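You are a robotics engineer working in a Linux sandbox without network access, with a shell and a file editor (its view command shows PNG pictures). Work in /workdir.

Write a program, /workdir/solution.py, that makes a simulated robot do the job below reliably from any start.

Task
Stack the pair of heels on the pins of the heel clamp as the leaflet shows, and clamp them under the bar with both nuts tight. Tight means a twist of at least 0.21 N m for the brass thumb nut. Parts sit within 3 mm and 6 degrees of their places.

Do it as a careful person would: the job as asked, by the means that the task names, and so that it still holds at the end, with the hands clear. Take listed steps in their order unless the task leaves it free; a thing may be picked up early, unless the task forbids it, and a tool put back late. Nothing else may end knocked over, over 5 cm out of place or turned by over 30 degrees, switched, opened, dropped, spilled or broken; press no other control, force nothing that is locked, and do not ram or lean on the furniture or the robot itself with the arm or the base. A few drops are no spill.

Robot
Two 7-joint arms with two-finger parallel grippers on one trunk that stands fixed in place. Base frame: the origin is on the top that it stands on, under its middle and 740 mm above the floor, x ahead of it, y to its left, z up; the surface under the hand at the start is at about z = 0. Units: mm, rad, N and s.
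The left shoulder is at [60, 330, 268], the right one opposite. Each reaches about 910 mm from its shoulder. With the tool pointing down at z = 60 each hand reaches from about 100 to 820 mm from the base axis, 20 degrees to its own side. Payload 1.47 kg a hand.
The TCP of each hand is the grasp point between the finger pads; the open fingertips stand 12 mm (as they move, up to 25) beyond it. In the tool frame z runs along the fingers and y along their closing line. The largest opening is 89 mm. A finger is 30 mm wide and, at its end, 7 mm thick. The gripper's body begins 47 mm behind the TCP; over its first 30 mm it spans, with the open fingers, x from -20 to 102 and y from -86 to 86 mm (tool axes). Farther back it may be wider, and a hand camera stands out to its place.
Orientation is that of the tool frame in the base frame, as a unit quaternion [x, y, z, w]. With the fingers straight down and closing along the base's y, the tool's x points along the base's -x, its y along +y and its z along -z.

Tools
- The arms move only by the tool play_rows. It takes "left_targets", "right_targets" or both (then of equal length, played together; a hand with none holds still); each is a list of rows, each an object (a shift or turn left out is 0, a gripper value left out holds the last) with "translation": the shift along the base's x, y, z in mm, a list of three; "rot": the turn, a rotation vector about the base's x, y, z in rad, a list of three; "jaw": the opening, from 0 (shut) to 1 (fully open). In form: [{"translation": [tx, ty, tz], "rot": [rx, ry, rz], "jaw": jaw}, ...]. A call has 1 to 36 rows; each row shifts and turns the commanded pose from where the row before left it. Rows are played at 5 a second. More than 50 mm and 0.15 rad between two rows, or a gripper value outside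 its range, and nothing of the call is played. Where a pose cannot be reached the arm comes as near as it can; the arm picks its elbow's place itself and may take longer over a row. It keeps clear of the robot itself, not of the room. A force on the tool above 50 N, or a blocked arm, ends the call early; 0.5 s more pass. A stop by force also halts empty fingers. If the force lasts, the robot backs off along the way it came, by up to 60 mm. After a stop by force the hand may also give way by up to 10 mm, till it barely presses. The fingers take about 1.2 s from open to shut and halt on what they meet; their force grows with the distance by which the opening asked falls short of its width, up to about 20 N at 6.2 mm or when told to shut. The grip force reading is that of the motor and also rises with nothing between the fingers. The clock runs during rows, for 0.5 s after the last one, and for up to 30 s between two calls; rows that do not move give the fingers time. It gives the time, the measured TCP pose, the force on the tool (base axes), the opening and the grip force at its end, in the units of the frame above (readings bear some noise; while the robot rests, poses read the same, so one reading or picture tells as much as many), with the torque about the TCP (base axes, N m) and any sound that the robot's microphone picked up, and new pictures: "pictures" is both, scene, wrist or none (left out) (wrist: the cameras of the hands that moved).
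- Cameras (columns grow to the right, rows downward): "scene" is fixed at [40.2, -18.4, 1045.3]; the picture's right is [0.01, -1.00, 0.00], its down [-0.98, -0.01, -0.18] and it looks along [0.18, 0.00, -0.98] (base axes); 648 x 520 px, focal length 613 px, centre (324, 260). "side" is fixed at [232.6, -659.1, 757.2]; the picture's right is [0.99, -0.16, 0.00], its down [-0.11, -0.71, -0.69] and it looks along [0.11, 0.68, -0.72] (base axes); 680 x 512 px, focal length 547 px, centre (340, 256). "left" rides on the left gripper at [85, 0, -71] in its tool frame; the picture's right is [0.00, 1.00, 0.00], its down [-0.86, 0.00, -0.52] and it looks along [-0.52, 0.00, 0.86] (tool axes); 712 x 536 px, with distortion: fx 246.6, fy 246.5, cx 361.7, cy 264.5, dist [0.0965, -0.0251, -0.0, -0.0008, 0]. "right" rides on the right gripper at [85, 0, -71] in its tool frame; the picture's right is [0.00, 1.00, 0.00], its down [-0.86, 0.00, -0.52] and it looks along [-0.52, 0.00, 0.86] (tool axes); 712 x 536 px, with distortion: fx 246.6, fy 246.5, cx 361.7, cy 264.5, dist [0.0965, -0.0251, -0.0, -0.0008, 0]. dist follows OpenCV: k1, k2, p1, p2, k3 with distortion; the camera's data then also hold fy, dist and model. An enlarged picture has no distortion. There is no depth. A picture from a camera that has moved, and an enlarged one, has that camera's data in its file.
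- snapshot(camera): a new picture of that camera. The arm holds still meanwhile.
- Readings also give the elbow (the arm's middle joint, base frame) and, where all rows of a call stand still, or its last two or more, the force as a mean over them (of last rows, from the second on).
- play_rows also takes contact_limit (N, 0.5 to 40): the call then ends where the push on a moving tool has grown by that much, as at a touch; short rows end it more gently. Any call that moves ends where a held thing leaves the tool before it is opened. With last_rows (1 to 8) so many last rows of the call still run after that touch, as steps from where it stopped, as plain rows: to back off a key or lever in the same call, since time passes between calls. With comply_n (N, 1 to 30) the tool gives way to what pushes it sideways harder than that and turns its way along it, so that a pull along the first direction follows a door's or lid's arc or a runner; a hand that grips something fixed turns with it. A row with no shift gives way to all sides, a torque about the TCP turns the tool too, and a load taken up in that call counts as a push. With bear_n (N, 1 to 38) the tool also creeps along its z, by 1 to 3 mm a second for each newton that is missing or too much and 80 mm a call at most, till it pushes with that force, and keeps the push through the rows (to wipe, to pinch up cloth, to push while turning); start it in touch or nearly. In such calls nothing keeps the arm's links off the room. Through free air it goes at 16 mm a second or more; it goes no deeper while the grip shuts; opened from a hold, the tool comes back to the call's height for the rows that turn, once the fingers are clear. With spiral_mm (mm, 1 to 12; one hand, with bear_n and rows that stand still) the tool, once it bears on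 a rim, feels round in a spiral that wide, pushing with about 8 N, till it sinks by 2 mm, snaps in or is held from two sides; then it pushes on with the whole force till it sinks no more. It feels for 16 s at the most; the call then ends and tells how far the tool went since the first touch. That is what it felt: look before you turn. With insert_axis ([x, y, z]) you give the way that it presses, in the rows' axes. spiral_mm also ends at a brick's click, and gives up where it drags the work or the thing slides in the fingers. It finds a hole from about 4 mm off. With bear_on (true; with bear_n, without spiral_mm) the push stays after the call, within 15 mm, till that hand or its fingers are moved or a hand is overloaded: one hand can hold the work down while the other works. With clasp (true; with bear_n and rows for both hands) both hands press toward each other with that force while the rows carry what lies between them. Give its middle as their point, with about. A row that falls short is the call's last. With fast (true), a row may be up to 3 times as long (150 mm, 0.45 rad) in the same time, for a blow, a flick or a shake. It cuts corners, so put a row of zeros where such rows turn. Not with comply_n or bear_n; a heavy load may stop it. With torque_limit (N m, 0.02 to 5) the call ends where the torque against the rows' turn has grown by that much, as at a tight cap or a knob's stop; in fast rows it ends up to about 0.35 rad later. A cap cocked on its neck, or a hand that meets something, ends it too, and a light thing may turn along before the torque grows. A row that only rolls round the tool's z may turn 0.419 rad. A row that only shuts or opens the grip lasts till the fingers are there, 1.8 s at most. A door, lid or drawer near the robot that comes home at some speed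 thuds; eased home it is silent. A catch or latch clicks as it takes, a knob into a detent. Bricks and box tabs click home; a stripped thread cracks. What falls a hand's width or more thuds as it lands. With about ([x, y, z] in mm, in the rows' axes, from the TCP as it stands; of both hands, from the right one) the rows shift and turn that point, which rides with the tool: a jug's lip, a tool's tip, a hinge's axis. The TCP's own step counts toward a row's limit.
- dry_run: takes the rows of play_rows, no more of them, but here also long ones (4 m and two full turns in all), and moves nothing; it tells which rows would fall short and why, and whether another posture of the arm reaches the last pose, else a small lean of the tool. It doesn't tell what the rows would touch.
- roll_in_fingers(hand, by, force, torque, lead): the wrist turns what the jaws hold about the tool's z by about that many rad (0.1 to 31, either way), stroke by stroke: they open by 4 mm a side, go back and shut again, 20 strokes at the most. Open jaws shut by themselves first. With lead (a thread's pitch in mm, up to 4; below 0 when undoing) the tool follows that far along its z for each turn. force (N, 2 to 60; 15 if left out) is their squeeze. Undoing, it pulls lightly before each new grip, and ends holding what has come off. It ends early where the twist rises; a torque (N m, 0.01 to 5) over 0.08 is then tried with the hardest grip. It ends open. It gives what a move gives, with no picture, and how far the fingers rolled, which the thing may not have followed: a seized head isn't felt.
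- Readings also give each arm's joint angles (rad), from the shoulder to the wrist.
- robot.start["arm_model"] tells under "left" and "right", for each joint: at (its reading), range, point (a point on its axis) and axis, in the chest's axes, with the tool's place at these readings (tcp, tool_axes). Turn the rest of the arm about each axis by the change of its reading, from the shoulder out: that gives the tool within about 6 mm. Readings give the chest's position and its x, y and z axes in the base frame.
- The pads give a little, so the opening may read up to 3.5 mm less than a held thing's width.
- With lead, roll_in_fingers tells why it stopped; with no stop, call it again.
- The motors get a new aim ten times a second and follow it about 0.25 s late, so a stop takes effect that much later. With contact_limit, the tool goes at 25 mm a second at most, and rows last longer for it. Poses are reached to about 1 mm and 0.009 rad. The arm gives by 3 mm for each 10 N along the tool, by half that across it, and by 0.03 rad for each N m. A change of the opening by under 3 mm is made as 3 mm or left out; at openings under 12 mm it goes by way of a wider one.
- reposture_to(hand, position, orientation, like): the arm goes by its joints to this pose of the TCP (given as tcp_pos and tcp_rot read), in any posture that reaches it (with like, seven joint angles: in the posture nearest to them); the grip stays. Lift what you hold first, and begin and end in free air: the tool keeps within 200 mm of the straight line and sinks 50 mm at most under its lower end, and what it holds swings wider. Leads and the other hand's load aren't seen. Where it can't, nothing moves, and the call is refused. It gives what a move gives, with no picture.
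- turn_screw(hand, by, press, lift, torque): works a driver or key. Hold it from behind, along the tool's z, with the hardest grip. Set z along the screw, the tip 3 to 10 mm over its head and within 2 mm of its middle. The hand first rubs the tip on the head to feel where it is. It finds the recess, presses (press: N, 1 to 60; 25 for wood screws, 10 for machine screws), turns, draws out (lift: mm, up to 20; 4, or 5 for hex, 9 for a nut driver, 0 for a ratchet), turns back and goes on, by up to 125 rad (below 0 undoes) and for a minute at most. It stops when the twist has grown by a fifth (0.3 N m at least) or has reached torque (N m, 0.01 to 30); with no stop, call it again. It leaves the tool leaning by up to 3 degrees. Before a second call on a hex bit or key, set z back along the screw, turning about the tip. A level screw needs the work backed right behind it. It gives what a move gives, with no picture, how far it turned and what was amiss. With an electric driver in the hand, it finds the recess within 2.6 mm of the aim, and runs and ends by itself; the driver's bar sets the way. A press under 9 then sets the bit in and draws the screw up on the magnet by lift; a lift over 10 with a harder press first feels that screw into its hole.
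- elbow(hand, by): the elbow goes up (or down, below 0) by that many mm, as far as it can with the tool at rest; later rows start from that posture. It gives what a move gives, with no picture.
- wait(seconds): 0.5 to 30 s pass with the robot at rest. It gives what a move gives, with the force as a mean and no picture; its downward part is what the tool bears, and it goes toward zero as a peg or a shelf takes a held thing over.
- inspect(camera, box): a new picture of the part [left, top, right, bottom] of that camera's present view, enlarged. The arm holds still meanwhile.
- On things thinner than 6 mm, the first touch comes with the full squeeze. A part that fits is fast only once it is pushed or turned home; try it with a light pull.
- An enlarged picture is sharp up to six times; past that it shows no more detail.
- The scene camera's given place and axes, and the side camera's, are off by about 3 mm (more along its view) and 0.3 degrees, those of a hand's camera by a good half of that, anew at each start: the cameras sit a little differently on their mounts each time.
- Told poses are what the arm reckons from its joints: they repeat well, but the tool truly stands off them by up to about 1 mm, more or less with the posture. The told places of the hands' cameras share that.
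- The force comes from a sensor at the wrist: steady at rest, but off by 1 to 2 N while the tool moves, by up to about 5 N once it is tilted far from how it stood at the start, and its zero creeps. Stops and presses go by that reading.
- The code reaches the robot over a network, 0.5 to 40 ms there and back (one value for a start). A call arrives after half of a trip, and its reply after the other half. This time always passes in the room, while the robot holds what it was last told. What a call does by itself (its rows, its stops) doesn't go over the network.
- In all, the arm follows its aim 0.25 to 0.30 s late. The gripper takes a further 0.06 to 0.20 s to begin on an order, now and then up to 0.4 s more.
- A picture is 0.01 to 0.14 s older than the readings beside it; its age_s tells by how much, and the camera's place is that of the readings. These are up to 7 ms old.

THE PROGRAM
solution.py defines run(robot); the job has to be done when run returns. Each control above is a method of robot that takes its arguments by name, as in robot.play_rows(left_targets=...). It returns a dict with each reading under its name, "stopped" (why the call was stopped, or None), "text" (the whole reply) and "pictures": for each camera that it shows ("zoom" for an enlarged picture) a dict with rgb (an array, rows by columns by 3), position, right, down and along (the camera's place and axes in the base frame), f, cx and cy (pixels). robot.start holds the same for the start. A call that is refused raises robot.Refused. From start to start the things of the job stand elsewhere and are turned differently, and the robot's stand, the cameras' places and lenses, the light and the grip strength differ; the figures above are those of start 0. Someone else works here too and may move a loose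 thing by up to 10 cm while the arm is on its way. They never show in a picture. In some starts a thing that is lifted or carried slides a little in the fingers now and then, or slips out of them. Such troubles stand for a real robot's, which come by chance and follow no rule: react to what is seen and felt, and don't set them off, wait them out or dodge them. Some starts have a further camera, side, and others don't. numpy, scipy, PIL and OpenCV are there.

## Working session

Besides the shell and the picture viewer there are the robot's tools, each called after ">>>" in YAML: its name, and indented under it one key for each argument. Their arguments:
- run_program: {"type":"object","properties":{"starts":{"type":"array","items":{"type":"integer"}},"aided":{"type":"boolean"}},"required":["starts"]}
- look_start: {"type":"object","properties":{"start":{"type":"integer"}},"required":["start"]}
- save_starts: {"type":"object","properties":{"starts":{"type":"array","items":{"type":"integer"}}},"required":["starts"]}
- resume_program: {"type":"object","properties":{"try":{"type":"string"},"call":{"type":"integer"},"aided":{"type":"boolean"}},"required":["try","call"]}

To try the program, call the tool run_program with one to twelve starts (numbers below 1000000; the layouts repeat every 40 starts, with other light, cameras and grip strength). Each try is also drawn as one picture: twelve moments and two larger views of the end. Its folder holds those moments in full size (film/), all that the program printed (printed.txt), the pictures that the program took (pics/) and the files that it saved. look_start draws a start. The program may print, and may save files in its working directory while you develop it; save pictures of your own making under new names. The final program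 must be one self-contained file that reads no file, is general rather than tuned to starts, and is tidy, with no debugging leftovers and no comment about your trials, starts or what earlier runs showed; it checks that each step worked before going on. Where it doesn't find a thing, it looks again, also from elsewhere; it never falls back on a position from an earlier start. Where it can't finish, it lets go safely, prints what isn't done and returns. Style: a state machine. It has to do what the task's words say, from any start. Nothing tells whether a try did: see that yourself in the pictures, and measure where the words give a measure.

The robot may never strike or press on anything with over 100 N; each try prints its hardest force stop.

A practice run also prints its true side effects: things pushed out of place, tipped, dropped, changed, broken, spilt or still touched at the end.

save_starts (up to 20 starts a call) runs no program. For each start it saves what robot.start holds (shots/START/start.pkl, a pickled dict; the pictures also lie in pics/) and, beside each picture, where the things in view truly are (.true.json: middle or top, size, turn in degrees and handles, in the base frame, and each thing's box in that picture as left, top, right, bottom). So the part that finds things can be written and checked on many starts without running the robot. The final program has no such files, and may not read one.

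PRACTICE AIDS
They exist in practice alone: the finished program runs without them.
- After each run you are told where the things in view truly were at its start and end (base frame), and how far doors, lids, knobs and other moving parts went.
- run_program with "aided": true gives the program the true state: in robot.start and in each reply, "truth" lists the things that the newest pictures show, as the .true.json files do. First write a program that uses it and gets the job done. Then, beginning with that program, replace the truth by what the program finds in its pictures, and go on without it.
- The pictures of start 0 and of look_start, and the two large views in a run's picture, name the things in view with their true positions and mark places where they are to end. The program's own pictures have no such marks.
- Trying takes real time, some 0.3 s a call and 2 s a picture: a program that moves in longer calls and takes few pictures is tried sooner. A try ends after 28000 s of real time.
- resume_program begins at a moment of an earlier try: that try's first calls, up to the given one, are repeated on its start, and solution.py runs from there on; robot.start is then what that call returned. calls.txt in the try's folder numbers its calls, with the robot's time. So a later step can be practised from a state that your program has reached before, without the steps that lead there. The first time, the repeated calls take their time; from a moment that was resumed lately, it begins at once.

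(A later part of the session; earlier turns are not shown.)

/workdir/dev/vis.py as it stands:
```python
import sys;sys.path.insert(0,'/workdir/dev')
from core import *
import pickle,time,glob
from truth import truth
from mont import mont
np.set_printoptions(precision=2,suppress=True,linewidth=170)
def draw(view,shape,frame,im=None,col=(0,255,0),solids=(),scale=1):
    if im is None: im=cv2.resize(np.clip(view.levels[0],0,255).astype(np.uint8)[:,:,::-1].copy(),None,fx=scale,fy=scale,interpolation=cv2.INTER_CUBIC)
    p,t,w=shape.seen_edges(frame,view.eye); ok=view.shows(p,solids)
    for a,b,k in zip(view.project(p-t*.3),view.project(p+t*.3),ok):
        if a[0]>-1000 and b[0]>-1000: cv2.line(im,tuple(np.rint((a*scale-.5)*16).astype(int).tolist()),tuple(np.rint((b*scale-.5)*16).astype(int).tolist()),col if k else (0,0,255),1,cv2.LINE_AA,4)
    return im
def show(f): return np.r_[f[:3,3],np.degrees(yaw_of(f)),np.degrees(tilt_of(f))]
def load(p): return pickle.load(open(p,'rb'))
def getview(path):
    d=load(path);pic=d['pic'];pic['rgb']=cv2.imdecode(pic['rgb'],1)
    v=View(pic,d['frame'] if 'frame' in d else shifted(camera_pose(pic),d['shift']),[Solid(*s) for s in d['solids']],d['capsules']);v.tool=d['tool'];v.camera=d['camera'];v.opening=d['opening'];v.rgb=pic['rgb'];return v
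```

```bash
cd /workdir; cat src/e_things.py src/h_grips.py
```

```text
# --------------------------------------------------------------------------- the things

LAYER = 8.0
PLATE_TOP, PIN_TOP, POST_TOP, STUD_TOP = 14.0, 41.8, 46.0, 65.0
THREAD_TOP, PITCH = 64.0, 1.25      # a nut that is set on a stud's coned end comes to rest on the thread
STATION_X, PIN_X, STUD_X = 44.0, 11.0, 105.0
BAR_HEIGHT, BAR_WIDTH = 10.0, 24.0
NUT_HEIGHT, HUB_HEIGHT, WHEEL_RADIUS, HUB_RADIUS = 17.0, 6.0, 15.0, 8.0
HEEL_BREAST = -24.0


def heel_outline(half_width):
    """A heel from above, about the point between its holes: the round back toward +y."""
    angles = np.linspace(0, np.pi, 25)
    back = np.column_stack([half_width * np.cos(angles), (half_width + 2) * np.sin(angles)])
    corner = np.array([(0, 2), (0.6, 0.6), (2, 0)]) + (0.88 - half_width, HEEL_BREAST)
    return np.vstack([back, corner, corner[::-1] * (-1, 1)])


def lift_shape(half_width):
    shape = Shape().prism(heel_outline(half_width), 0, LAYER)
    for side in (1, -1):
        shape.marking(circle(3.0, (side * PIN_X, 0), 12), LAYER)
    return shape


def tip_shape():
    return Shape().prism(heel_outline(22.0), 0, LAYER - 0.7)


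def bar_shape():
    end = np.array([(118, -11.85), (119.85, -10), (119.85, 10), (118, 11.85)])
    shape = Shape(5.0).prism(np.vstack([end, -end]), 0, BAR_HEIGHT)
    for side in (1, -1):
        shape.marking(circle(4.9, (side * STUD_X, 0), 16), BAR_HEIGHT)
    return shape


def nut_shape():
    star = circle(1.0) * np.tile([WHEEL_RADIUS, 13.85], 12)[:, None]
    shape = Shape().prism(star, HUB_HEIGHT, NUT_HEIGHT, (1.0, 0.5, 1.0), core=circle(14.0))
    shape.prism(circle(HUB_RADIUS), 0, HUB_HEIGHT, (0.6, 1.2, 0.3))
    for height, facing in ((NUT_HEIGHT, UP), (0, -UP)):
        shape.marking(circle(4.4, count=16), height, facing, 2.0)
    return shape


def clamp_shape():
    shape = Shape(5.0).prism(rectangle(-124.7, 124.7, -44.7, 44.7), 1, PLATE_TOP - 1, (0.2, 0.2, 0.4))
    for side in (1, -1):
        shape.marking(heel_outline(31.0) + (side * STATION_X, 0), PLATE_TOP)
        shape.prism(circle(9.0, (side * STUD_X, 0)), PLATE_TOP, POST_TOP, (0.0, 0.5, 1.0))
        shape.prism(circle(4.0, (side * STUD_X, 0)), POST_TOP, STUD_TOP - 1, (0.0, 0.6, 0.0))
        for pin in (side * STATION_X + PIN_X, side * STATION_X - PIN_X):
            shape.prism(circle(2.5, (pin, 0)), PLATE_TOP, PIN_TOP - 1.5, (0.0, 0.7, 0.0))
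            shape.marking(circle(1.35, (pin, 0), 6), PIN_TOP, weight=0.7)
    return shape


def board_shape(length, width):
    return Shape(6.0).prism(rectangle(-length / 2, length / 2, -width / 2, width / 2), 0, LAYER)


def fingertip_shape():
    """The outline that the open fingertips show to the hand's camera, in the tool frame."""
    shape, face = Shape(1.7), (1.0, 0.0, 0.0)
    for side in (1, -1):
        for start, end in (((15.5, 51.7, 8.7), (15.5, 51.7, -0.3)), ((14.75, 47.5, 11.23), (14.75, 50.8, 11.23)),
                           ((-10.5, 44.5, 11.03), (11.5, 44.5, 11.03)), ((-14.5, 44.5, 8), (-14.5, 44.5, -16))):
            shape.line(np.multiply(start, (1, side, 1)), np.multiply(end, (1, side, 1)), face, face, 1.0, 1.0)
    return shape


def tint(warmth, yellowness, red):
    """A test for colours by their ranges of log(red / green), log(green / blue) and red."""
    def test(colours):
        r, g, b = np.moveaxis(colours + 4.0, -1, 0)
        measures = zip((np.log(r / g), np.log(g / b), r), (warmth, yellowness, red))
        return np.all([(low < measure) & (measure < high) for measure, (low, high) in measures], 0)
    return test


def brass_tint(colours):
    """Brass is a deep yellow, and pale or white where it mirrors the light."""
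    deep, pale = tint((0.0, 0.6), (0.68, 9), (45, 999)), tint((-0.08, 0.2), (0.2, 9), (190, 999))
    return deep(colours) | pale(colours) | (colours[..., 0] > 241)


def level_rests(height, period, count):
    return [flat_pose(0, 0, height, yaw) for yaw in np.arange(count) * period / count]


def tumbled_rests(shape, tilts, count):
    """Poses in which a shape lies about the origin, tipped toward every side."""
    rests = []
    for tilt, heading in itertools.product(tilts, np.arange(count) * 2 * np.pi / count):
        rest = pose(matrix=rotation(UP * heading) @ rotation((0, tilt, 0)))
        corners = shape.corners(rest)
        rests.append(shifted(rest, (*-corners.mean(0)[:2], -corners[:, 2].min())))
    return rests


@dataclass(eq=False)
class Kind:
    """A kind of thing: how it looks, how it may lie and how many there are."""
    name: str
    shape: Shape
    tint: object
    rests: list
    count: int = 2
    cell: float = 1.6       # the step in which pictures are searched for it
    lean: float = 0.12      # how far it may well lean out of its resting pose
    proof: float = 0.62     # the share of its edges that a close picture has to bear out
    scores: object = edge_scores        # how places in a picture are rated for it

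    def __post_init__(self):
        corners = self.shape.corners()
        self.low, self.high = corners.min(0), corners.max(0)
        self.middle = (self.low + self.high) / 2
        self.radius = norm(corners - self.middle).max()

    def points(self, frame):
        """Points all over the box about a thing at a pose."""
        counts = np.ceil((self.high - self.low) / 60).astype(int) + 1
        return apply(frame, list(itertools.product(*map(np.linspace, self.low, self.high, counts))))

    def squeezed(self, direction, strain):
        """The same thing as rubber gives in a grip: shortened along a direction, and bulging a little."""
        squeeze = pose(matrix=(1 + strain / 5) * np.eye(3) - strain * np.outer(direction, direction))
        return replace(self, shape=Shape().add(self.shape, squeeze, 1.0))


HEEL_RESTS = level_rests(5.0, 2 * np.pi, 48)
WIDE = Kind("wide lift", lift_shape(29.0), tint((0.04, 0.38), (0.12, 0.56), (40, 999)), HEEL_RESTS)
MEDIUM = Kind("medium lift", lift_shape(26.5), tint((0.5, 1.3), (-0.1, 0.45), (25, 999)), HEEL_RESTS)
NARROW = Kind("narrow lift", lift_shape(24.0), tint((0.25, 0.62), (0.1, 0.6), (25, 190)), HEEL_RESTS)
TIP = Kind("rubber tip", tip_shape(), tint((-0.12, 0.28), (-0.18, 0.24), (0, 90)), HEEL_RESTS)
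BAR = Kind("bar", bar_shape(), tint((-0.1, 0.22), (-0.14, 0.23), (40, 999)), level_rests(5.0, np.pi, 90), 1, 2.2, 0.03)
NUT = Kind("thumb nut", nut_shape(), brass_tint, level_rests(5.0, np.pi / 6, 3), cell=1.1, proof=0.6)
FALLEN_NUT = replace(NUT, rests=tumbled_rests(NUT.shape, (0.8, np.pi / 2), 32), scores=silhouette_scores)
CLAMP = Kind("clamp", clamp_shape(), tint((-0.6, 0.03), (-0.1, 0.5), (20, 200)), level_rests(0.0, 2 * np.pi, 120),
             1, 2.4, 0.002, 0.48)
BOARDS = tuple(Kind("board", board_shape(*size), None, level_rests(0.0, np.pi, 90), 1, 3.5, 0.002, 0.55)
               for size in ((250, 180), (260, 150)))
HEELS = (WIDE, MEDIUM, NARROW, TIP)
PARTS = (*HEELS, BAR, NUT)
FINGERTIPS = fingertip_shape()

# The leaflet leans on its stand; its frame lies under the middle of the sheet's lower edge.
LEAFLET_HALF_WIDTH, LEAFLET_DEPTH, LEAFLET_HEIGHT = 210.0, 150.0, 265.0


def leaflet_solid(x, y, half_width=LEAFLET_HALF_WIDTH):
    profile = [(0, 0), (LEAFLET_DEPTH + 45, 0), (LEAFLET_DEPTH + 45, LEAFLET_HEIGHT), (LEAFLET_DEPTH, LEAFLET_HEIGHT)]
    return Solid(profile, -half_width, half_width, pose((x, y, 0), rotation((np.pi / 2, 0, 0))))


def find_leaflet(views):
    """Where the leaflet's lower edge is, from the step from white to darker all round its sheet; or None."""
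    slope = unit(np.array([LEAFLET_DEPTH, 0, LEAFLET_HEIGHT]))
    across = np.array([0.0, 1.0, 0.0])
    rim = [(y * across + 2 * slope, slope) for y in np.linspace(-200, 200, 14)]
    rim += [(side * LEAFLET_HALF_WIDTH * across + up * slope, -side * across)
            for side in (1, -1) for up in np.linspace(10, 200, 10)]
    points, inward = np.moveaxis(np.array(rim), 1, 0)
    places = np.array(list(itertools.product(np.arange(300, 580, 4.0), np.arange(-600, 500, 5.0), [0.0])))
    votes = np.zeros(len(places))
    for view in views:
        inner, outer = (places[:, None] + points + 5 * way * inward for way in (1, -1))
        light, dark = (view.colours(side, 2.0) + 10 for side in (inner, outer))
        white = (light[..., 2] > 0.68 * light.max(-1)) & (light[..., 2] > 100)
        step = np.clip(np.log(light[..., 2] / dark[..., 2]), -0.3, 0.3) / 0.3
        votes += ((np.where(white, step, -0.3) - 0.1) * view.frames(inner) * view.frames(outer)).sum(1)
    return places[votes.argmax(), :2] if votes.max() > 5 else None


# --------------------------------------------------------------------------- grips

TIP_GAP = 1.5           # the fingertips stay this far above what a part lies on
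RELEASE = 8.0           # the fingers open by this much to let go
MOST_TILT = 0.45        # a part that leans more has to be set upright first
MEETING_PLACE = (290.0, -21.0, 195.0)       # where the right hand holds a part out to the left one
HOVER, READY = 100.0, 38.0      # from this far off a part is examined, and seen a last time
NUT_GRIP_WIDTH = 2 * WHEEL_RADIUS * np.cos(np.pi / 12)
FLAT_HEADINGS = (np.arange(12) + 0.5) * np.pi / 6       # with these the fingers lie flat on two teeth each
WHEEL_MIDDLE = np.array([0.0, 0.0, (HUB_HEIGHT + NUT_HEIGHT) / 2])
BODY_POINTS = np.vstack([box_points((-36, -55, -120), (36, 55, -46)), box_points((-70, -20, -118), (-60, 20, -78)),
                         box_points((70, -22, -95), (110, 22, -60))])


@dataclass
class Grip:
    held: np.ndarray    # the part's pose in the tool frame
    width: float
    cost: float

    @property
    def from_below(self):
        """Whether the hand holds the part by its lower side."""
        return self.held[2, 2] > 0.6

    def tool(self, frame):
        """The tool's pose with the part at a pose."""
        return frame @ inverse(self.held)

    def suits(self, opening):
        """Whether shut fingers that read this opening have the part between them."""
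        return -6 < opening - self.width < 4


def grip_at(middle, heading, lean, slide, width, cost, floor):
    """A grip about a point of a part, as deep as it may be without going below a floor."""
    tool = pointing_down(middle, heading, lean) @ pose((slide, 0, 0))
    height = apply(tool, finger_points(width))[:, 2].min() - floor
    return Grip(inverse(tool @ pose((0, 0, (TIP_GAP - height) / tool[2, 2]))), width, cost)


def grips_along(lines, stances):
    """The grips on some lines, straight and in some stances to either side, the best first.

    A line is (middle, heading, width, cost, floor), a stance (lean, slide, cost)."""
    stances = [(0, 0, 0.0)] + [(way * lean, way * slide, cost) for way in (1, -1) for lean, slide, cost in stances]
    grips = [grip_at(middle, heading, lean, slide, width, cost + more, floor)
             for middle, heading, width, cost, floor in lines for lean, slide, more in stances]
    return sorted(grips, key=lambda grip: grip.cost)


def wheel_grips(floors):
    lines = [(WHEEL_MIDDLE, heading, NUT_GRIP_WIDTH, floor / 4, floor) for heading in FLAT_HEADINGS for floor in floors]
    return grips_along(lines, ((0.2, 0, 1.2), (0.35, 2, 2.2), (0.5, 4, 3.5)))


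def upright_grips(kind, steep=False):
    """The grips on a part that lies the right way up, the best first; steep ones serve only to move it aside."""
    if kind is NUT:
        return wheel_grips((0.0, HUB_HEIGHT + 1))
    if kind is BAR:
        offsets = [(8, 0.0), (25, 1.5), (-15, 2.0)]
        offsets += steep * [(55, 3.0), (-55, 3.0), (80, 4.0), (-80, 4.0), (105, 5.0), (-105, 5.0)]
        lines = [((side * offset, 0, BAR_HEIGHT / 2), heading, BAR_WIDTH, cost, 0.0)
                 for heading, side in ((0, 1), (np.pi, -1)) for offset, cost in offsets]
        return grips_along(lines, ((0.17, 0, 1.5), (0.35, 0, 3.0)))
    length, width = (kind.high - kind.low)[1::-1]
    lines = [((0, kind.middle[1], LAYER / 2), heading, length, 0.0, 0.0) for heading in (0, np.pi)]
    lines += [((0, -2, LAYER / 2), heading, width, 0.7, 0.0) for heading in (np.pi / 2, -np.pi / 2)]
    stances = [(0, 7, 0.9), (0.17, 5, 1.5), (0.35, 7, 3.0), (0.5, 9, 4.5)]
    return grips_along(lines, stances + steep * [(0.65, 10, 5.0), (0.8, 10, 6.0)])


def overturned_grips(kind):
    """The grips on a part that lies upside down; a nut is taken by its hub."""
    if kind is NUT:
        floor = NUT_HEIGHT - HUB_HEIGHT - 0.5
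        lines = [(UP * (NUT_HEIGHT - HUB_HEIGHT / 2), heading, 2 * HUB_RADIUS, 0.0, floor) for heading in FLAT_HEADINGS]
        grips = grips_along(lines, ((0.2, 7, 1.5), (0.35, 8, 3.0), (0.5, 9, 4.5)))
    else:
        grips = upright_grips(kind, steep=True)
    return [replace(grip, held=overturned(grip.held, kind.middle[2])) for grip in grips]


def righting_grips(frame):
    """The grips across the wheel of a nut that has fallen over."""
    middle, heading = apply(frame, WHEEL_MIDDLE), np.arctan2(frame[1, 2], frame[0, 2])
    depth, grips = 6.0 - tip_depth(NUT_GRIP_WIDTH), []
    for turn, lean, slide in itertools.product((0, np.pi), (0.0, 0.2, 0.35, 0.5, 0.65, -0.2), (0, 5, -5)):
        tool = pointing_down(middle, heading + turn, lean if turn else -lean) @ pose((slide, 0, depth))
        for roll in (0.0, 0.22, -0.22):
            held = inverse(turned(tool, frame[:3, 2] * roll, middle)) @ frame
            grips.append(Grip(held, NUT_GRIP_WIDTH, abs(lean) + abs(slide) / 10 + 4 * abs(roll)))
    return grips


def hand_is_clear(tool, openings, solids):
    """Whether the gripper has room at a pose, at each opening and on its last stretch there."""
    fingers = np.vstack([finger_points(opening) for opening in openings])
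    fingers = apply(tool, np.vstack([fingers, fingers - 12 * UP]))
    body = apply(tool, BODY_POINTS)
    return (fingers[:, 2].min() > -0.5 and body[:, 2].min() > 15
            and all(solid.gap(fingers, 2.5).min() > -0.5 and solid.gap(body).min() > 8 for solid in solids))


def widest_margin(tool, grip, margins, solids):
    """The first of some margins by which the fingers have room to stand wider than a grip, or None."""
    return next((margin for margin in margins if hand_is_clear(tool, (grip.width, grip.width + margin), solids)), None)


def carrying_pose(kind, grip, tool):
    """The pose straight above a tool pose at which the hand and its part clear everything on the bench."""
    points = apply(tool, np.vstack([finger_points(grip.width), kind.points(grip.held)]))
    return shifted(tool, UP * max(TRAVEL_HEIGHT + 12 - points[:, 2].min(), 20.0))


def approach(tool):
    """The poses from which a hand examines a part on its way to a grip: the first one at the travelling height."""
    hover = tool @ pose(-HOVER * UP)
    lacking = TRAVEL_HEIGHT + 4 - apply(hover, TIP_POINTS)[:, 2].min()
    return [shifted(hover, UP * max(lacking, 0)), tool @ pose(-READY * UP)]


def departure(kind, grip, tool):
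    """The poses by which a hand leaves with a part: up off what it lies on, then back along the fingers."""
    lifted = shifted(tool, UP * 10)
    return [lifted, lifted @ pose(UP * (carrying_pose(kind, grip, tool) - lifted)[2, 3] / tool[2, 2])]


def meeting_goals(hand, grip):
    """Costs and poses at which a hand holds a part out to the other one, which is not to come from below."""
    tool = mirrored(hand, pose(MEETING_PLACE, np.array([(0, 1, 0), (0, 0, 1), (1, 0, 0)])))
    goals = [tool @ flat_pose(0, 0, 0, roll) @ grip.held for roll in (0.0, 0.6, -0.6, 2.5, -2.5)]
    return [(0.0, goal) for goal in goals if goal[2, 2] > -0.2]


def resting_goals(part, grip, spots):
    """Costs and poses for setting a part down on one of some spots (cost, place, turn).

    A nut rights itself from a small tilt; from a greater one it sinks onto its hub and its wheel."""
    goals = []
    level = grip.tool(levelled(part.frame, part.middle, grip.from_below))
    lean = np.arccos(np.clip(-level[2, 2], -1, 1))
    for (cost, spot, turn), tilt in itertools.product(spots, (0.0, 0.2, 0.35, 0.5, 0.85, 1.05)):
        if tilt == 0 or (part.kind is NUT and tilt < lean and not grip.from_below):
            tool = turned(level, unit(np.cross(UP, level[:3, 2])) * tilt, part.middle)
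            tool = turned(tool, UP * turn, part.middle)
            frame = tool @ grip.held
            lowest = part.kind.shape.corners(frame)[:, 2].min()
            drop = max(lowest + 1 - apply(tool, finger_points(grip.width))[:, 2].min(), 0.0)
            foot = np.r_[apply(frame, part.kind.middle)[:2], lowest - drop]
            goals.append((cost + 6 * tilt + drop / 2, shifted(frame, spot - foot)))
    return sorted(goals, key=lambda goal: goal[0])


@dataclass
class Placing:
    """How a hand brings a part that it holds down to a goal."""
    goal: np.ndarray
    opening: float
    run: Run
    cost: float


def plan_placing(arms, hand, kind, grip, goals, solids, near, budget=np.inf):
    """The cheapest way to one of some goals (pairs of a cost and a pose of the part), or None."""
    planner, best = arms.planner(hand, kind.points(grip.held)), None
    for cost, goal in goals:
        tool = grip.tool(goal)
        margin = widest_margin(tool, grip, (RELEASE, 4.0), solids) if cost + 0.4 < budget else None
        if margin is not None:
            cost += (RELEASE - margin) / 8
            run = planner.run([carrying_pose(kind, grip, tool), tool], near)
            if run is not None and cost + run.cost < budget:
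                best = Placing(goal, grip.width + margin, run, cost + run.cost)
                budget = min(best.cost, cost + 1.2)
    return best


@dataclass
class Plan:
    """How a hand takes up a part so that it can bring it to a goal."""
    hand: str
    grip: Grip
    opening: float
    run: Run
    cost: float


def plan_transfer(arms, part, grips, goals, solids):
    """The cheapest plan that takes a part by one of some grips to one of goals(hand, grip), or None."""
    best = None
    for grip, hand in itertools.product(sorted(grips, key=lambda grip: grip.cost), HANDS):
        cost = grip.cost + (0.0 if arms.is_parked(OTHER[hand]) else 0.6)
        budget = np.inf if best is None else best.cost
        if cost + 0.9 > budget or part.was_tried(hand, grip):
            continue
        tool = grip.tool(part.frame)
        margin = widest_margin(tool, grip, (14, 10, 7), solids)
        if margin is None:
            continue
        run = arms.planner(hand).run([*approach(tool), tool, *departure(part.kind, grip, tool)],
                                     None if arms.is_parked(hand) else arms.joints(hand))
        if run is None:
            continue
        cost += run.cost + (14 - margin) / 6
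        placing = plan_placing(arms, hand, part.kind, grip, goals(hand, grip), solids, run.last, budget - cost)
        if placing is not None and arms.has_route(hand, run.first):
            best = Plan(hand, grip, grip.width + margin, run, cost + placing.cost)
    return best


def plan_taking(arms, hand, part):
    """A plan by which a hand takes a part out of the other one's fingers, or None."""
    giver = OTHER[hand]
    solids = [solid.placed(arms.tool(giver)) for solid in finger_solids(arms.opening(giver))]
    for grip in wheel_grips((HUB_HEIGHT + 1,)) if part.kind is NUT else upright_grips(part.kind):
        tool = grip.tool(part.frame)
        margin = widest_margin(tool, grip, (14,), solids)
        run = margin and arms.planner(hand).run([tool @ pose(-HOVER * UP), tool])
        if run:
            return Plan(hand, grip, grip.width + margin, run, grip.cost + run.cost)
    return None


def helix(start, grip, angle, step):
    """The poses by which a tool turns clockwise with a nut that it has in a grip."""
    axis = (start @ grip.held)[:3, 3]
    return [shifted(turned(start, -UP * turn, axis), -UP * PITCH * turn / (2 * np.pi))
            for turn in np.linspace(0, angle, int(abs(angle) / step) + 2)[1:]]


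@dataclass
class Stroke:
    """How a hand turns a nut: clockwise from a yaw through an angle, beginning in a posture above it."""
    hand: str
    grip: Grip
    yaw: float
    angle: float
    posture: np.ndarray
    cost: float

    def tool(self, nut, height=0.0):
        """The tool's pose at the stroke's beginning, with the nut at a pose."""
        return self.grip.tool(flat_pose(*nut[:3, 3] + UP * height, self.yaw))


def plan_stroke(arms, hand, seat):
    """The best stroke of a hand for a nut on its way down to a seat, or None."""
    planner, best = arms.planner(hand), None
    angles = np.arange(19) * np.pi / 12
    lengths = np.arange(3, len(angles), 3)      # whole eighths of a turn
    for grip in wheel_grips((1.5,)):
        if abs(wrap(np.arctan2(*grip.held[0, 1::-1]) - angles[1])) > 0.1:
            continue
        if best is not None and best.cost < grip.cost + 1.5:
            break
        for yaw in np.arange(12) * np.pi / 6:
            tools = [grip.tool(flat_pose(*seat[:3, 3], yaw - angle)) for angle in angles]
            costs, ways, gaps = planner.runs([shifted(tools[0], UP * 60), shifted(tools[0], UP * 30)] + tools)
            totals = grip.cost + costs[:, None] + crowding(gaps[:, 2 + lengths] - 2) + 4 / angles[lengths]
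            if totals.size and totals.min() < (99 if best is None else best.cost):
                way, length = np.unravel_index(totals.argmin(), totals.shape)
                best = Stroke(hand, grip, yaw, angles[lengths[length]], ways[way, 0], totals.min())
    return best
```

```bash
cd /workdir; cat dev/rec.py dev/pecks.py dev/st.py dev/sf.py; grep -n "" runs/034_start253/log.txt | sed -n '/s0215\|215/,$p' | head -5; wc runs/034_start253/log.txt; cat runs/034_start253/printed.txt | tail -30
```

```text
import pickle as _pk, time as _tm, traceback as _tb
np.set_printoptions(precision=2,suppress=True,linewidth=170)
_LOG=open('log.txt','w')
def P(*a): print(*a,file=_LOG,flush=True)
def show(f): return np.r_[f[:3,3],np.degrees(yaw_of(f)),np.degrees(tilt_of(f))]
_N=[0];_C=[0]
_viewed=Arms.viewed
def _rec(self,camera,picture):
    v=_viewed(self,camera,picture);_N[0]+=1;v.n=_N[0]
    pic=dict(picture);pic['rgb']=cv2.imencode('.png',pic['rgb'])[1]
    _pk.dump(dict(camera=camera,pic=pic,frame=v.frame,solids=[(s.outline,s.bottom,s.top,s.frame) for s in v.solids],capsules=v.capsules,tool=self.tool(camera) if camera in HANDS else None,opening=self.opening(camera) if camera in HANDS else None),open(f'v{v.n:03d}.pkl','wb'))
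    return v
Arms.viewed=_rec
_call=Arms.call
def _lcall(self,control,**a):
    try: r=_call(self,control,**a)
    except Setback as e:
        P('   refused',e);raise
    if control!='dry_run':_C[0]+=1
    if control=='inspect':return r
    h=a.get('hand') or ('left' if 'left_targets' in a else 'right')
    if control=='dry_run':
        if 'short' in r['text']:P('   dry',r['text'][:200])
        return r
    rows=a.get(h+'_targets');R=self.readings
    extra={k:(round(v,3) if isinstance(v,float) else v) for k,v in a.items() if k not in('left_targets','right_targets','hand','position','like','orientation')}
    d=''
    if rows: d=f"n{len(rows)} d{np.sum([x.get('translation',[0,0,0]) for x in rows],0)} r{np.degrees(np.sum([x.get('rot',[0,0,0]) for x in rows],0)).round(1)}"+(f" jaw{rows[-1]['jaw']*89:.0f}" if 'jaw' in rows[-1] else '')
    snd=[l for l in r['text'].split('\n') if not l.startswith(('left_','right_','chest','time_s','truth')) and 'joints allow' not in l]
    P(f"   c{_C[0]} t{R['time_s']} {control[:4]} {h[0]} {d} {extra or ''} -> {R[h+'_tcp_pos']} F{R[h+'_wrist_force']} T{R[h+'_torque']} o{R[h+'_opening']} g{R[h+'_finger_force']}",' | '.join(snd)[:330])
    return r
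Arms.call=_lcall
_FITS=[]
def _wrapfit(name):
    f=globals()[name]
    def g(kind,guesses,view,*a,**k):
        r=f(kind,guesses,view,*a,**k);views=[view];P(f'   fit {kind.name} v{[v.n for v in views]} {show(r.frame)} sup{r.support:.2f} seen{r.seen:.2f} moved{r.frame[:3,3]-guesses[0][:3,3]} {np.degrees(apart(r.frame,guesses[0])[1]):.1f}')
        _FITS.append((kind.name,[v.n for v in views],guesses[0],r.frame,r.support));_pk.dump(_FITS,open('fits.pkl','wb'))
        return r
    globals()[name]=g
_wrapfit('best_fit')
_fit=fit
def fit(shape,guess,view,*a,**k):
    r=_fit(shape,guess,view,*a,**k);views=[view]
    if not any(shape is K.shape for K in (CLAMP,*BOARDS,*PARTS)):
        P(f'   fit {"fingers" if shape is FINGERTIPS else "assembly"} v{[v.n for v in views]} {show(r.frame)} sup{r.support:.2f} seen{r.seen:.2f} moved{r.frame[:3,3]-guess[:3,3]} {np.degrees(apart(r.frame,guess)[1]):.2f}')
        _FITS.append(('fingers' if shape is FINGERTIPS else 'assembly',[v.n for v in views],guess,r.frame,r.support))
    return r
_NAMED={'kind:'+k.name+str(i):k for i,k in enumerate((CLAMP,*BOARDS,*PARTS))}
_NAMED.update({f'seat{i}{j}':s for i,(k,ss) in enumerate(STEPS) for j,s in enumerate(ss)})
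_CLASSES={k:v for k,v in globals().items() if isinstance(v,type) and v.__module__==__name__}
class _Pk(_pk.Pickler):
    def persistent_id(s,o):
        if o is s.robot:return 'robot'
        if isinstance(o,type):return 'class:'+o.__name__ if _CLASSES.get(o.__name__) is o else None
        return next((k for k,v in _NAMED.items() if v is o),None)
class _Un(_pk.Unpickler):
    def persistent_load(s,k): return s.robot if k=='robot' else _CLASSES[k[6:]] if k.startswith('class:') else _NAMED[k]
def _save(job,name):
    for v in job.arms.lenses.values(): v.levels=None
    job.arms.readings.pop('pictures',None)
    with open(f's{_C[0]:04d}_{name}.pkl','wb') as f:
        p=_Pk(f);p.robot=job.arms.robot;p.dump((job,_C[0]))
def restore(robot,data):
    import io,base64
    u=_Un(io.BytesIO(base64.b64decode(data)));u.robot=robot;job,_C[0]=u.load()
    job.arms.room.__dict__.setdefault('refused',{h:[] for h in HANDS})
    job.__dict__.setdefault('turned',0.0)
    job.arms.loads={h:v for h,v in job.arms.loads.items() if v is not None}
    for c,l in list(job.arms.lenses.items()):
        if isinstance(l,tuple):
            v,m=l;v.frame=inverse(m)@pose(v.__dict__.pop('eye'),v.axes.T);v.frame[:3,3]+=job.arms.camera_shifts.get(c,0);job.arms.lenses[c]=v
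    return job
STATE_NAMES='prepare survey search choose examine grasp carry align insert check set_down hand_over engage run_down turn_back tighten inspect_work recover finish give_up'.split()
def _wrapstate(name):
    f=getattr(Job,name)
    def g(self,*a):
        t=_tm.process_time();p=self.part
        P(f"== {name} c{_C[0]} t{self.arms.readings['time_s']} cpu{t:.0f}",p and p.kind.name,(f'{self.plan.hand} grip{self.plan.grip.cost:.1f} cost{self.plan.cost:.1f}{" ASIDE"*self.aside}' if name=='examine' else ''))
        try:_save(self,name)
        except Exception as e:P('save failed',e)
        try:return f(self,*a)
        except Setback as e:
            P('!! Setback',e);raise
    g.__name__=name;setattr(Job,name,g)
for _n in STATE_NAMES:
    if hasattr(Job,_n):_wrapstate(_n)
import glob,re,sys,collections
D=collections.defaultdict(list)
for f in sorted(sum([glob.glob(f'/workdir/runs/{r}_start*/log.txt') for r in sys.argv[1:]],[])):
    L=open(f).read().split('\n== ')
    for b in L:
        if b.startswith('insert'):
            kind=' '.join(b.split('\n')[0].split()[4:])
            lim="4.0" if 'nut' in kind else "9.0"
            n=sum(1 for l in b.split('\n') if f"'contact_limit': {lim}" in l and re.search(r'd\[[^\]]*-\s*\d[\d\.]*\s*\]',l) and float(re.search(r'd\[([^\]]*)\]',l).group(1).split()[2])<-2)
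            D[kind].append((n,'Setback' in b,f.split('/')[-2]))
for k,v in D.items():
    print(k,sorted(collections.Counter(n for n,_,_ in v).items()),[(n,s,r[4:]) for n,s,r in v if n>=4 or s])
from vis import *
import core,io
_NAMED={'kind:'+k.name+str(i):k for i,k in enumerate((CLAMP,*BOARDS,*PARTS))}
_NAMED.update({f'seat{i}{j}':s for i,(k,ss) in enumerate(STEPS) for j,s in enumerate(ss)})
class _Un(pickle.Unpickler):
    def persistent_load(s,k): return None if k=='robot' else getattr(core,k[6:]) if k.startswith('class:') else _NAMED[k]
def state(run,call,name='*'):
    f=sorted(glob.glob(f'/workdir/runs/{run}/s{call:04d}_{name}.pkl'))[0]
    job=_Un(open(f,'rb')).load()[0]
    job.arms.room.__dict__.setdefault('refused',{h:[] for h in HANDS})
    job.arms.loads={h:v for h,v in job.arms.loads.items() if v is not None}
    return job
from vis import *
# usage: sf.py run cols n1 n2 ...   draws the logged fit on each view
run=sys.argv[1];F=load(f'runs/{run}/fits.pkl');K={k.name:k for k in (CLAMP,*PARTS)};K['assembly']=CLAMP;ims=[]
for n in sys.argv[3:]:
    v=getview(f'runs/{run}/v{int(n):03d}.pkl');im=v.rgb[:,:,::-1].copy()
    for name,ns,g,f,s in F:
        if ns[-1]==int(n) and name in K and not n.startswith('0'): draw(v,K[name].shape,f,im)
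    cv2.putText(im,n,(5,25),0,.9,(255,255,0),2);ims.append(im)
c=int(sys.argv[2]);w=min(712,1800//c);mont(ims,'view/a.png',c,w,w*3//4)
196:   c141 t215.3 play l n6 d[ 0.    0.   63.42] r[0. 0. 0.]  -> [237.2, -256.6, 115.6] F[-0.4, -0.6, -0.6] T[0.1, -0.06, 0.02] o58.4 g0.0 
197:== check c141 t215.3 cpu60 narrow lift 
198:   fit narrow lift v[61] [ 237.65 -257.2    29.65   68.36    0.13] sup0.83 seen0.67 moved[-0.36  0.35 -0.14] 0.3
199:== choose c142 t215.3 cpu61 narrow lift 
200:== choose c142 t215.3 cpu61 narrow lift 
  732 15730 93131 runs/034_start253/log.txt
leaflet look 1 [ 448. -290.]
Setback: the bar did not go down to its seat.
Setback: the bar did not go down to its seat.
Setback: the bar did not go down to its seat.
Setback: the bar did not go down to its seat.
Setback: the bar has shifted in the fingers.
Setback: the bar did not go down to its seat.
Setback: the bar did not go down to its seat.
Setback: the bar did not go down to its seat.
Setback: the bar did not go down to its seat.
Setback: the bar did not go down to its seat.
Setback: the bar did not go down to its seat.
Not done: 1 x bar, 2 x thumb nut.
```

```bash
cd /workdir; awk '/== examine c215/,/== recover c290/' runs/034_start253/log.txt | cut -c1-260; python3 dev/pecks.py 034
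```

```text
== examine c215 t325.0 cpu78 bar right grip0.0 cost2.0
   c216 t328.2 repo r   -> [430.5, -546.1, 214.8] F[0.3, 0.9, -1.1] T[-0.09, -0.09, -0.09] o52.5 g0.1 
   c217 t330.6 repo r   -> [250.2, -601.7, 134.9] F[0.2, 0.1, -0.6] T[0.0, 0.03, 0.0] o52.5 g0.0 
   c218 t331.8 play r n1 d[0. 0. 0.] r[0. 0. 0.] jaw38  -> [250.9, -602.4, 134.6] F[0.1, 0.2, -0.8] T[0.0, 0.01, 0.01] o38.3 g0.1 
   fit bar v[83] [ 241.96 -603.34    8.01    8.34    0.18] sup0.96 seen1.00 moved[ 0.05  0.35 -0.72] 0.4
   c220 t333.1 play r n3 d[ -0.38  -0.29 -62.47] r[ 0.1 -0.4  0.1]  -> [250.4, -602.4, 72.6] F[0.5, 0.3, -0.3] T[-0.03, 0.07, 0.01] o38.3 g0.0 
   fit bar v[84] [ 241.95 -602.95    8.15    8.32    0.17] sup0.96 seen1.00 moved[-0.01  0.39  0.14] 0.1
== grasp c221 t333.1 cpu79 bar 
   c222 t334.1 play r n1 d[ 0.06  0.38 -3.87] r[ 0.   0.1 -0. ]  -> [250.0, -601.7, 68.9] F[0.1, -0.1, -0.5] T[0.03, 0.03, 0.01] o38.3 g0.0 
   c223 t337.1 play r n12 d[ -0.   -0.1 -34. ] r[0. 0. 0.] {'contact_limit': 5.0} -> [249.7, -601.8, 34.6] F[0.3, 0.1, -0.5] T[0.01, 0.05, 0.02] o38.3 g0.1 
   c224 t338.4 play r n1 d[0. 0. 0.] r[0. 0. 0.] jaw0  -> [250.1, -602.6, 35.6] F[-0.2, 0.1, -0.4] T[0.02, 0.19, -0.01] o24.1 g27.8 
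   c225 t339.2 play r n1 d[ 0.  0. 10.] r[ 0.  0. -0.]  -> [249.7, -602.2, 44.8] F[0.0, -0.1, -2.2] T[0.03, -0.01, 0.0] o24.1 g27.6 
   c226 t341.2 play r n7 d[ 0.    0.23 77.94] r[ 0. -0. -0.]  -> [250.3, -602.0, 122.8] F[0.0, 0.2, -2.2] T[-0.01, -0.01, 0.0] o24.1 g28.4 
== carry c226 t341.2 cpu79 bar 
   c227 t346.7 repo r   -> [473.3, -515.9, 240.9] F[0.3, 0.9, -2.3] T[-0.1, -0.05, -0.11] o24.1 g28.1 
   refused reposture_to was refused: it found no way there; nothing moved
   c228 t348.0 repo r   -> [490.9, -403.6, 246.5] F[0.2, 0.7, -2.5] T[-0.07, -0.1, -0.09] o24.1 g27.8 
   c229 t349.0 repo r   -> [453.4, -314.9, 229.2] F[0.3, 0.2, -1.9] T[0.01, -0.02, -0.03] o24.1 g28.5 
   c230 t350.5 repo r   -> [225.2, -291.2, 122.4] F[0.2, 0.2, -2.0] T[-0.01, 0.02, -0.01] o24.1 g27.9 
== align c230 t350.5 cpu81 bar 
   fit bar v[85] [ 222.13 -298.63   94.67   67.27    0.23] sup0.92 seen0.70 moved[-0.04 -0.19 -1.27] 0.3
   fit assembly v[86] [ 222.47 -298.94   -2.2    67.74    0.11] sup0.61 seen0.28 moved[ 0.26 -0.02 -1.81] 0.24
   c233 t351.8 play r n2 d[  0.32  -0.33 -26.88] r[-0.1  0.1  0.5]  -> [225.3, -291.6, 95.8] F[-0.2, -0.1, -1.9] T[0.03, -0.04, 0.01] o24.1 g27.6 
   fit bar v[87] [ 222.31 -299.28   68.22   67.78    0.43] sup0.94 seen0.68 moved[ 0.01 -0.02  0.1 ] 0.2
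   fit assembly v[88] [ 222.03 -298.89   -2.47   67.67    0.11] sup0.63 seen0.30 moved[-0.44  0.05 -0.27] 0.07
== insert c235 t351.8 cpu82 bar 
   c236 t353.0 play r n1 d[-0.33  0.06 -1.88] r[ 0.   0.2 -0.1]  -> [225.5, -291.9, 93.5] F[0.2, 0.3, -2.1] T[-0.01, 0.03, 0.0] o24.1 g28.0 
   c237 t356.8 play r n16 d[  0.   0. -24.] r[-0. -0.  0.] {'contact_limit': 9.0} -> [225.4, -291.5, 74.0] F[-0.4, 0.1, 0.0] T[-0.27, 0.13, -0.07] o24.1 g27.9 stopped in row 16 (right hand): the force on the tool changed by as much as was asked; the commanded 
   c238 t360.2 play r n14 d[ 0.    0.   19.64] r[0. 0. 0.] {'contact_limit': 12.0} -> [225.1, -292.1, 93.6] F[0.0, 0.3, -2.1] T[-0.02, 0.0, 0.0] o24.1 g27.1 
   fit bar v[89] [ 221.88 -299.61   66.02   67.78    0.08] sup0.94 seen0.70 moved[ 0.02 -0.    0.02] 0.2
   c240 t361.1 play r n1 d[ 0.85  0.02 -0.02] r[ 0.2 -0.  -0.1]  -> [225.6, -291.9, 93.0] F[-0.2, 0.0, -2.0] T[0.03, -0.04, 0.0] o24.1 g28.2 
   c241 t364.9 play r n16 d[  0.   0. -24.] r[-0.  0. -0.] {'contact_limit': 9.0} -> [225.7, -291.7, 73.8] F[-0.1, 0.3, -0.2] T[0.15, -0.01, 0.03] o24.1 g27.9 stopped in row 16 (right hand): the force on the tool changed by as much as was asked; the commanded 
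   c242 t368.2 play r n14 d[ 0.    0.   19.82] r[0. 0. 0.] {'contact_limit': 12.0} -> [225.9, -291.7, 93.6] F[0.1, 0.0, -2.2] T[0.03, 0.01, 0.0] o24.1 g27.9 
   fit bar v[90] [ 222.85 -299.22   66.04   67.68    0.45] sup0.94 seen0.66 moved[ 0.01 -0.05  0.06] 0.3
   c244 t369.1 play r n1 d[-1.23  0.73 -0.03] r[ 0.3  0.3 -0. ]  -> [224.3, -291.5, 93.1] F[-0.2, 0.0, -2.2] T[0.03, -0.02, 0.0] o24.1 g27.9 
   c245 t373.1 play r n16 d[  0.   0. -24.] r[-0.  0. -0.] {'contact_limit': 9.0} -> [225.4, -291.2, 74.0] F[0.0, -0.1, -0.1] T[0.26, -0.07, 0.04] o24.1 g28.0 stopped in row 16 (right hand): the force on the tool changed by as much as was asked; the commanded 
   c246 t376.4 play r n14 d[ 0.    0.   19.59] r[0. 0. 0.] {'contact_limit': 12.0} -> [224.9, -291.0, 93.0] F[0.0, -0.3, -2.1] T[0.07, 0.0, 0.0] o24.1 g27.7 
   fit bar v[91] [ 221.59 -298.36   65.56   67.7     0.11] sup0.93 seen0.65 moved[0.04 0.01 0.12] 0.1
   c248 t377.3 play r n1 d[ 0.21 -1.37 -0.11] r[ 0.1 -0.2 -0. ]  -> [225.4, -293.0, 93.1] F[0.1, -0.1, -2.2] T[0.04, 0.0, 0.01] o24.1 g28.1 
   c249 t381.2 play r n16 d[  0.   0. -24.] r[0. 0. 0.] {'contact_limit': 9.0} -> [225.2, -292.4, 73.9] F[0.3, 0.7, -1.7] T[0.11, -0.02, 0.02] o24.1 g27.5 stopped in row 16 (right hand): the force on the tool changed by as much as was asked; the commanded pose
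   c250 t384.5 play r n14 d[ 0.    0.   19.58] r[0. 0. 0.] {'contact_limit': 12.0} -> [224.9, -292.4, 93.4] F[-0.1, -0.1, -2.3] T[0.06, 0.0, -0.01] o24.1 g28.2 
   fit bar v[92] [ 221.77 -299.75   65.99   67.68    0.41] sup0.94 seen0.65 moved[ 0.02 -0.04  0.06] 0.3
   c252 t385.4 play r n1 d[ 0.44  1.63 -0.03] r[0.4 0.4 0.1]  -> [225.7, -291.0, 93.6] F[0.3, -0.4, -1.9] T[0.09, 0.05, 0.01] o24.1 g27.8 
   c253 t389.4 play r n16 d[  0.   0. -24.] r[ 0.  0. -0.] {'contact_limit': 9.0} -> [225.9, -291.4, 73.9] F[0.1, -0.2, -1.2] T[-0.06, 0.05, 0.02] o24.1 g27.8 stopped in row 16 (right hand): the force on the tool changed by as much as was asked; the commanded 
   c254 t392.7 play r n14 d[ 0.    0.   19.55] r[0. 0. 0.] {'contact_limit': 12.0} -> [224.8, -291.2, 93.3] F[0.0, 0.4, -1.7] T[-0.04, 0.02, 0.01] o24.1 g27.6 
   fit bar v[93] [ 221.36 -298.45   66.02   67.69    0.08] sup0.93 seen0.65 moved[ 0.03 -0.    0.12] 0.3
   c256 t393.6 play r n1 d[-1.29 -0.98 -0.12] r[ 0.1 -0.1 -0. ]  -> [224.6, -292.2, 93.2] F[-0.1, 0.7, -1.9] T[-0.07, 0.0, -0.01] o24.1 g27.8 
   c257 t397.5 play r n16 d[  0.   0. -24.] r[0. 0. 0.] {'contact_limit': 9.0} -> [224.7, -292.3, 73.7] F[-0.2, 0.1, 1.0] T[-0.2, 0.06, -0.08] o24.1 g27.6 stopped in row 16 (right hand): the force on the tool changed by as much as was asked; the commanded pose
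   c258 t400.8 play r n14 d[ 0.    0.   19.63] r[0. 0. 0.] {'contact_limit': 12.0} -> [224.4, -292.2, 93.7] F[0.0, 0.2, -2.3] T[0.0, 0.01, -0.01] o24.1 g27.8 
   fit bar v[94] [ 221.12 -299.32   66.42   67.53    0.35] sup0.94 seen0.65 moved[ 0.02 -0.04  0.06] 0.1
!! Setback the bar did not go down to its seat
== recover c259 t400.8 cpu83 bar 
   c260 t402.1 play r n3 d[ 0.    0.   28.21] r[0. 0. 0.]  -> [224.0, -292.0, 122.0] F[-0.1, -0.2, -2.2] T[0.06, 0.0, 0.0] o24.1 g27.8 
== carry c260 t402.1 cpu83 bar 
   c261 t403.1 repo r   -> [225.3, -291.7, 123.3] F[0.0, -0.2, -1.9] T[0.07, -0.01, 0.0] o24.1 g27.9 
== align c261 t403.1 cpu83 bar 
   fit bar v[95] [ 222.03 -298.83   95.8    67.54    0.5 ] sup0.93 seen0.65 moved[ 0.01 -0.01 -0.21] 0.2
   fit assembly v[96] [ 222.51 -299.16   -3.29   67.57    0.1 ] sup0.65 seen0.28 moved[ 0.48 -0.27 -0.82] 0.10
   c264 t404.4 play r n2 d[  0.74  -0.41 -29.13] r[0.  0.5 0. ]  -> [226.1, -291.9, 94.0] F[0.4, 0.0, -2.1] T[0.05, 0.07, 0.01] o24.1 g27.7 
   fit bar v[97] [ 222.55 -299.08   66.75   67.6     0.06] sup0.94 seen0.65 moved[ 0.03 -0.03  0.21] 0.2
   fit assembly v[98] [ 222.01 -298.83   -2.78   67.52    0.1 ] sup0.63 seen0.27 moved[-0.5   0.34  0.51] 0.05
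== insert c266 t404.4 cpu84 bar 
   c267 t405.5 play r n1 d[-0.43  0.35 -1.21] r[ 0.   0.2 -0. ]  -> [226.1, -292.1, 93.6] F[0.5, -0.3, -2.1] T[0.07, 0.08, 0.0] o24.1 g27.7 
   c268 t409.2 play r n16 d[  0.   0. -24.] r[ 0. -0. -0.] {'contact_limit': 9.0} -> [226.1, -292.0, 74.0] F[-0.5, -0.3, 0.5] T[-0.15, 0.05, -0.05] o24.1 g28.1 stopped in row 16 (right hand): the force on the tool changed by as much as was asked; the commanded
   c269 t412.4 play r n13 d[ 0.    0.   18.97] r[0. 0. 0.] {'contact_limit': 12.0} -> [225.5, -291.5, 93.8] F[0.3, -0.1, -2.1] T[0.05, 0.06, -0.01] o24.1 g27.7 
   fit bar v[99] [ 221.81 -298.82   66.67   67.6     0.31] sup0.93 seen0.65 moved[ 0.04 -0.02  0.06] 0.2
   c271 t413.3 play r n1 d[ 0.56  0.23 -0.07] r[ 0.3  0.2 -0. ]  -> [226.7, -292.0, 93.0] F[-0.1, 0.2, -1.9] T[0.01, -0.01, 0.0] o24.1 g28.2 
   c272 t417.1 play r n16 d[  0.   0. -24.] r[-0. -0.  0.] {'contact_limit': 9.0} -> [226.5, -292.0, 73.8] F[-0.3, 0.1, 0.0] T[0.01, 0.04, -0.06] o24.1 g28.0 stopped in row 16 (right hand): the force on the tool changed by as much as was asked; the commanded p
   c273 t420.3 play r n13 d[ 0.   0.  19.1] r[0. 0. 0.] {'contact_limit': 12.0} -> [226.6, -291.5, 93.3] F[0.1, 0.6, -2.3] T[-0.06, 0.03, 0.0] o24.1 g28.0 
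   fit bar v[100] [ 222.87 -298.64   66.26   67.59    0.1 ] sup0.93 seen0.65 moved[ 0.03 -0.02  0.13] 0.3
   c275 t421.2 play r n1 d[-1.59  0.76 -0.12] r[ 0.1 -0.1 -0. ]  -> [225.0, -290.8, 93.6] F[0.2, 0.0, -2.3] T[0.04, 0.04, 0.0] o24.1 g27.5 
   c276 t425.0 play r n16 d[  0.   0. -24.] r[0. 0. 0.] {'contact_limit': 9.0} -> [225.4, -291.0, 74.0] F[0.7, -0.5, 1.1] T[0.36, -0.1, -0.05] o24.1 g28.6 stopped in row 16 (right hand): the force on the tool changed by as much as was asked; the commanded pose
   c277 t428.1 play r n13 d[ 0.    0.   18.78] r[0. 0. 0.] {'contact_limit': 12.0} -> [225.0, -291.0, 91.9] F[0.2, 0.1, -2.4] T[0.01, 0.04, 0.0] o24.1 g27.6 
   fit bar v[101] [ 221.28 -298.13   64.93   67.56    0.29] sup0.93 seen0.67 moved[0.01 0.   0.07] 0.4
   c279 t429.1 play r n1 d[ 0.78 -1.85 -0.08] r[0.3 0.3 0.1]  -> [225.8, -292.8, 91.8] F[-0.1, -0.3, -2.3] T[0.08, 0.0, 0.0] o24.1 g27.9 
   c280 t432.8 play r n16 d[  0.   0. -24.] r[-0. -0. -0.] {'contact_limit': 9.0} -> [225.9, -292.7, 73.9] F[0.4, 0.3, -0.2] T[0.02, 0.07, 0.02] o24.1 g28.0 stopped in row 16 (right hand): the force on the tool changed by as much as was asked; the commanded po
   c281 t435.9 play r n13 d[ 0.   0.  18.8] r[0. 0. 0.] {'contact_limit': 12.0} -> [225.5, -293.0, 92.3] F[0.0, 0.0, -2.1] T[0.03, 0.01, 0.01] o24.1 g27.9 
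   fit bar v[102] [ 221.7  -300.06   65.34   67.59    0.06] sup0.94 seen0.66 moved[ 0.06 -0.03  0.02] 0.1
   c283 t436.8 play r n1 d[ 0.25  1.72 -0.01] r[ 0.2  0.  -0.1]  -> [225.9, -290.7, 91.9] F[0.0, 0.0, -1.7] T[-0.08, 0.04, 0.02] o24.1 g27.7 
   c284 t440.6 play r n16 d[  0.   0. -24.] r[0. 0. 0.] {'contact_limit': 9.0} -> [226.5, -291.4, 74.0] F[0.5, 0.8, 0.3] T[-0.36, 0.1, 0.07] o24.1 g27.8 stopped in row 16 (right hand): the force on the tool changed by as much as was asked; the commanded pose n
   c285 t443.7 play r n13 d[ 0.    0.   18.69] r[0. 0. 0.] {'contact_limit': 12.0} -> [225.5, -291.0, 91.7] F[-0.1, 0.2, -2.3] T[0.01, 0.03, 0.0] o24.1 g27.4 
   fit bar v[103] [ 221.68 -297.99   64.86   67.59    0.12] sup0.93 seen0.65 moved[ 0.04 -0.02  0.14] 0.3
   c287 t444.6 play r n1 d[-1.42 -1.2  -0.12] r[ 0.2  0.1 -0.1]  -> [224.7, -292.0, 91.8] F[0.9, 0.4, -1.1] T[-0.18, 0.11, 0.09] o24.1 g27.4 
   c288 t448.3 play r n16 d[  0.   0. -24.] r[0. 0. 0.] {'contact_limit': 9.0} -> [225.1, -292.4, 73.9] F[0.8, 0.4, 0.0] T[0.02, -0.01, 0.04] o24.1 g28.6 stopped in row 16 (right hand): the force on the tool changed by as much as was asked; the commanded pose 
   c289 t451.4 play r n13 d[ 0.    0.   18.67] r[0. 0. 0.] {'contact_limit': 12.0} -> [224.7, -292.6, 91.5] F[1.5, 0.0, -2.5] T[0.14, -0.03, 0.14] o24.1 g28.0 
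   fit bar v[104] [ 220.97 -299.37   64.62   67.7     0.52] sup0.93 seen0.65 moved[ 0.02 -0.07  0.04] 0.2
!! Setback the bar did not go down to its seat
== recover c290 t451.4 cpu85 bar 
wide lift [(1, 23), (2, 1)] []
medium lift [(1, 23), (2, 1)] []
narrow lift [(1, 23)] []
rubber tip [(1, 17), (3, 5), (4, 1)] [(3, True, 'start262'), (4, False, 'start277')]
bar [(1, 7), (3, 3), (4, 4), (6, 13)] [(6, True, 'start253'), (6, True, 'start253'), (6, True, 'start253'), (6, True, 'start253'), (3, True, 'start253'), (6, True, 'start253'), (6, True, 'start253'), (6, True, 'start253'), (6, True, 'start253'), (6, True, 'start253'), (6, True, 'start253'), (4, True, 'start279'), (4, True, 'start279'), (4, True, 'start279'), (6, True, 'start279'), (6, True, 'start279'), (6, True, 'start279'), (4, False, 'start304')]
thumb nut [(1, 19), (3, 1)] []
```

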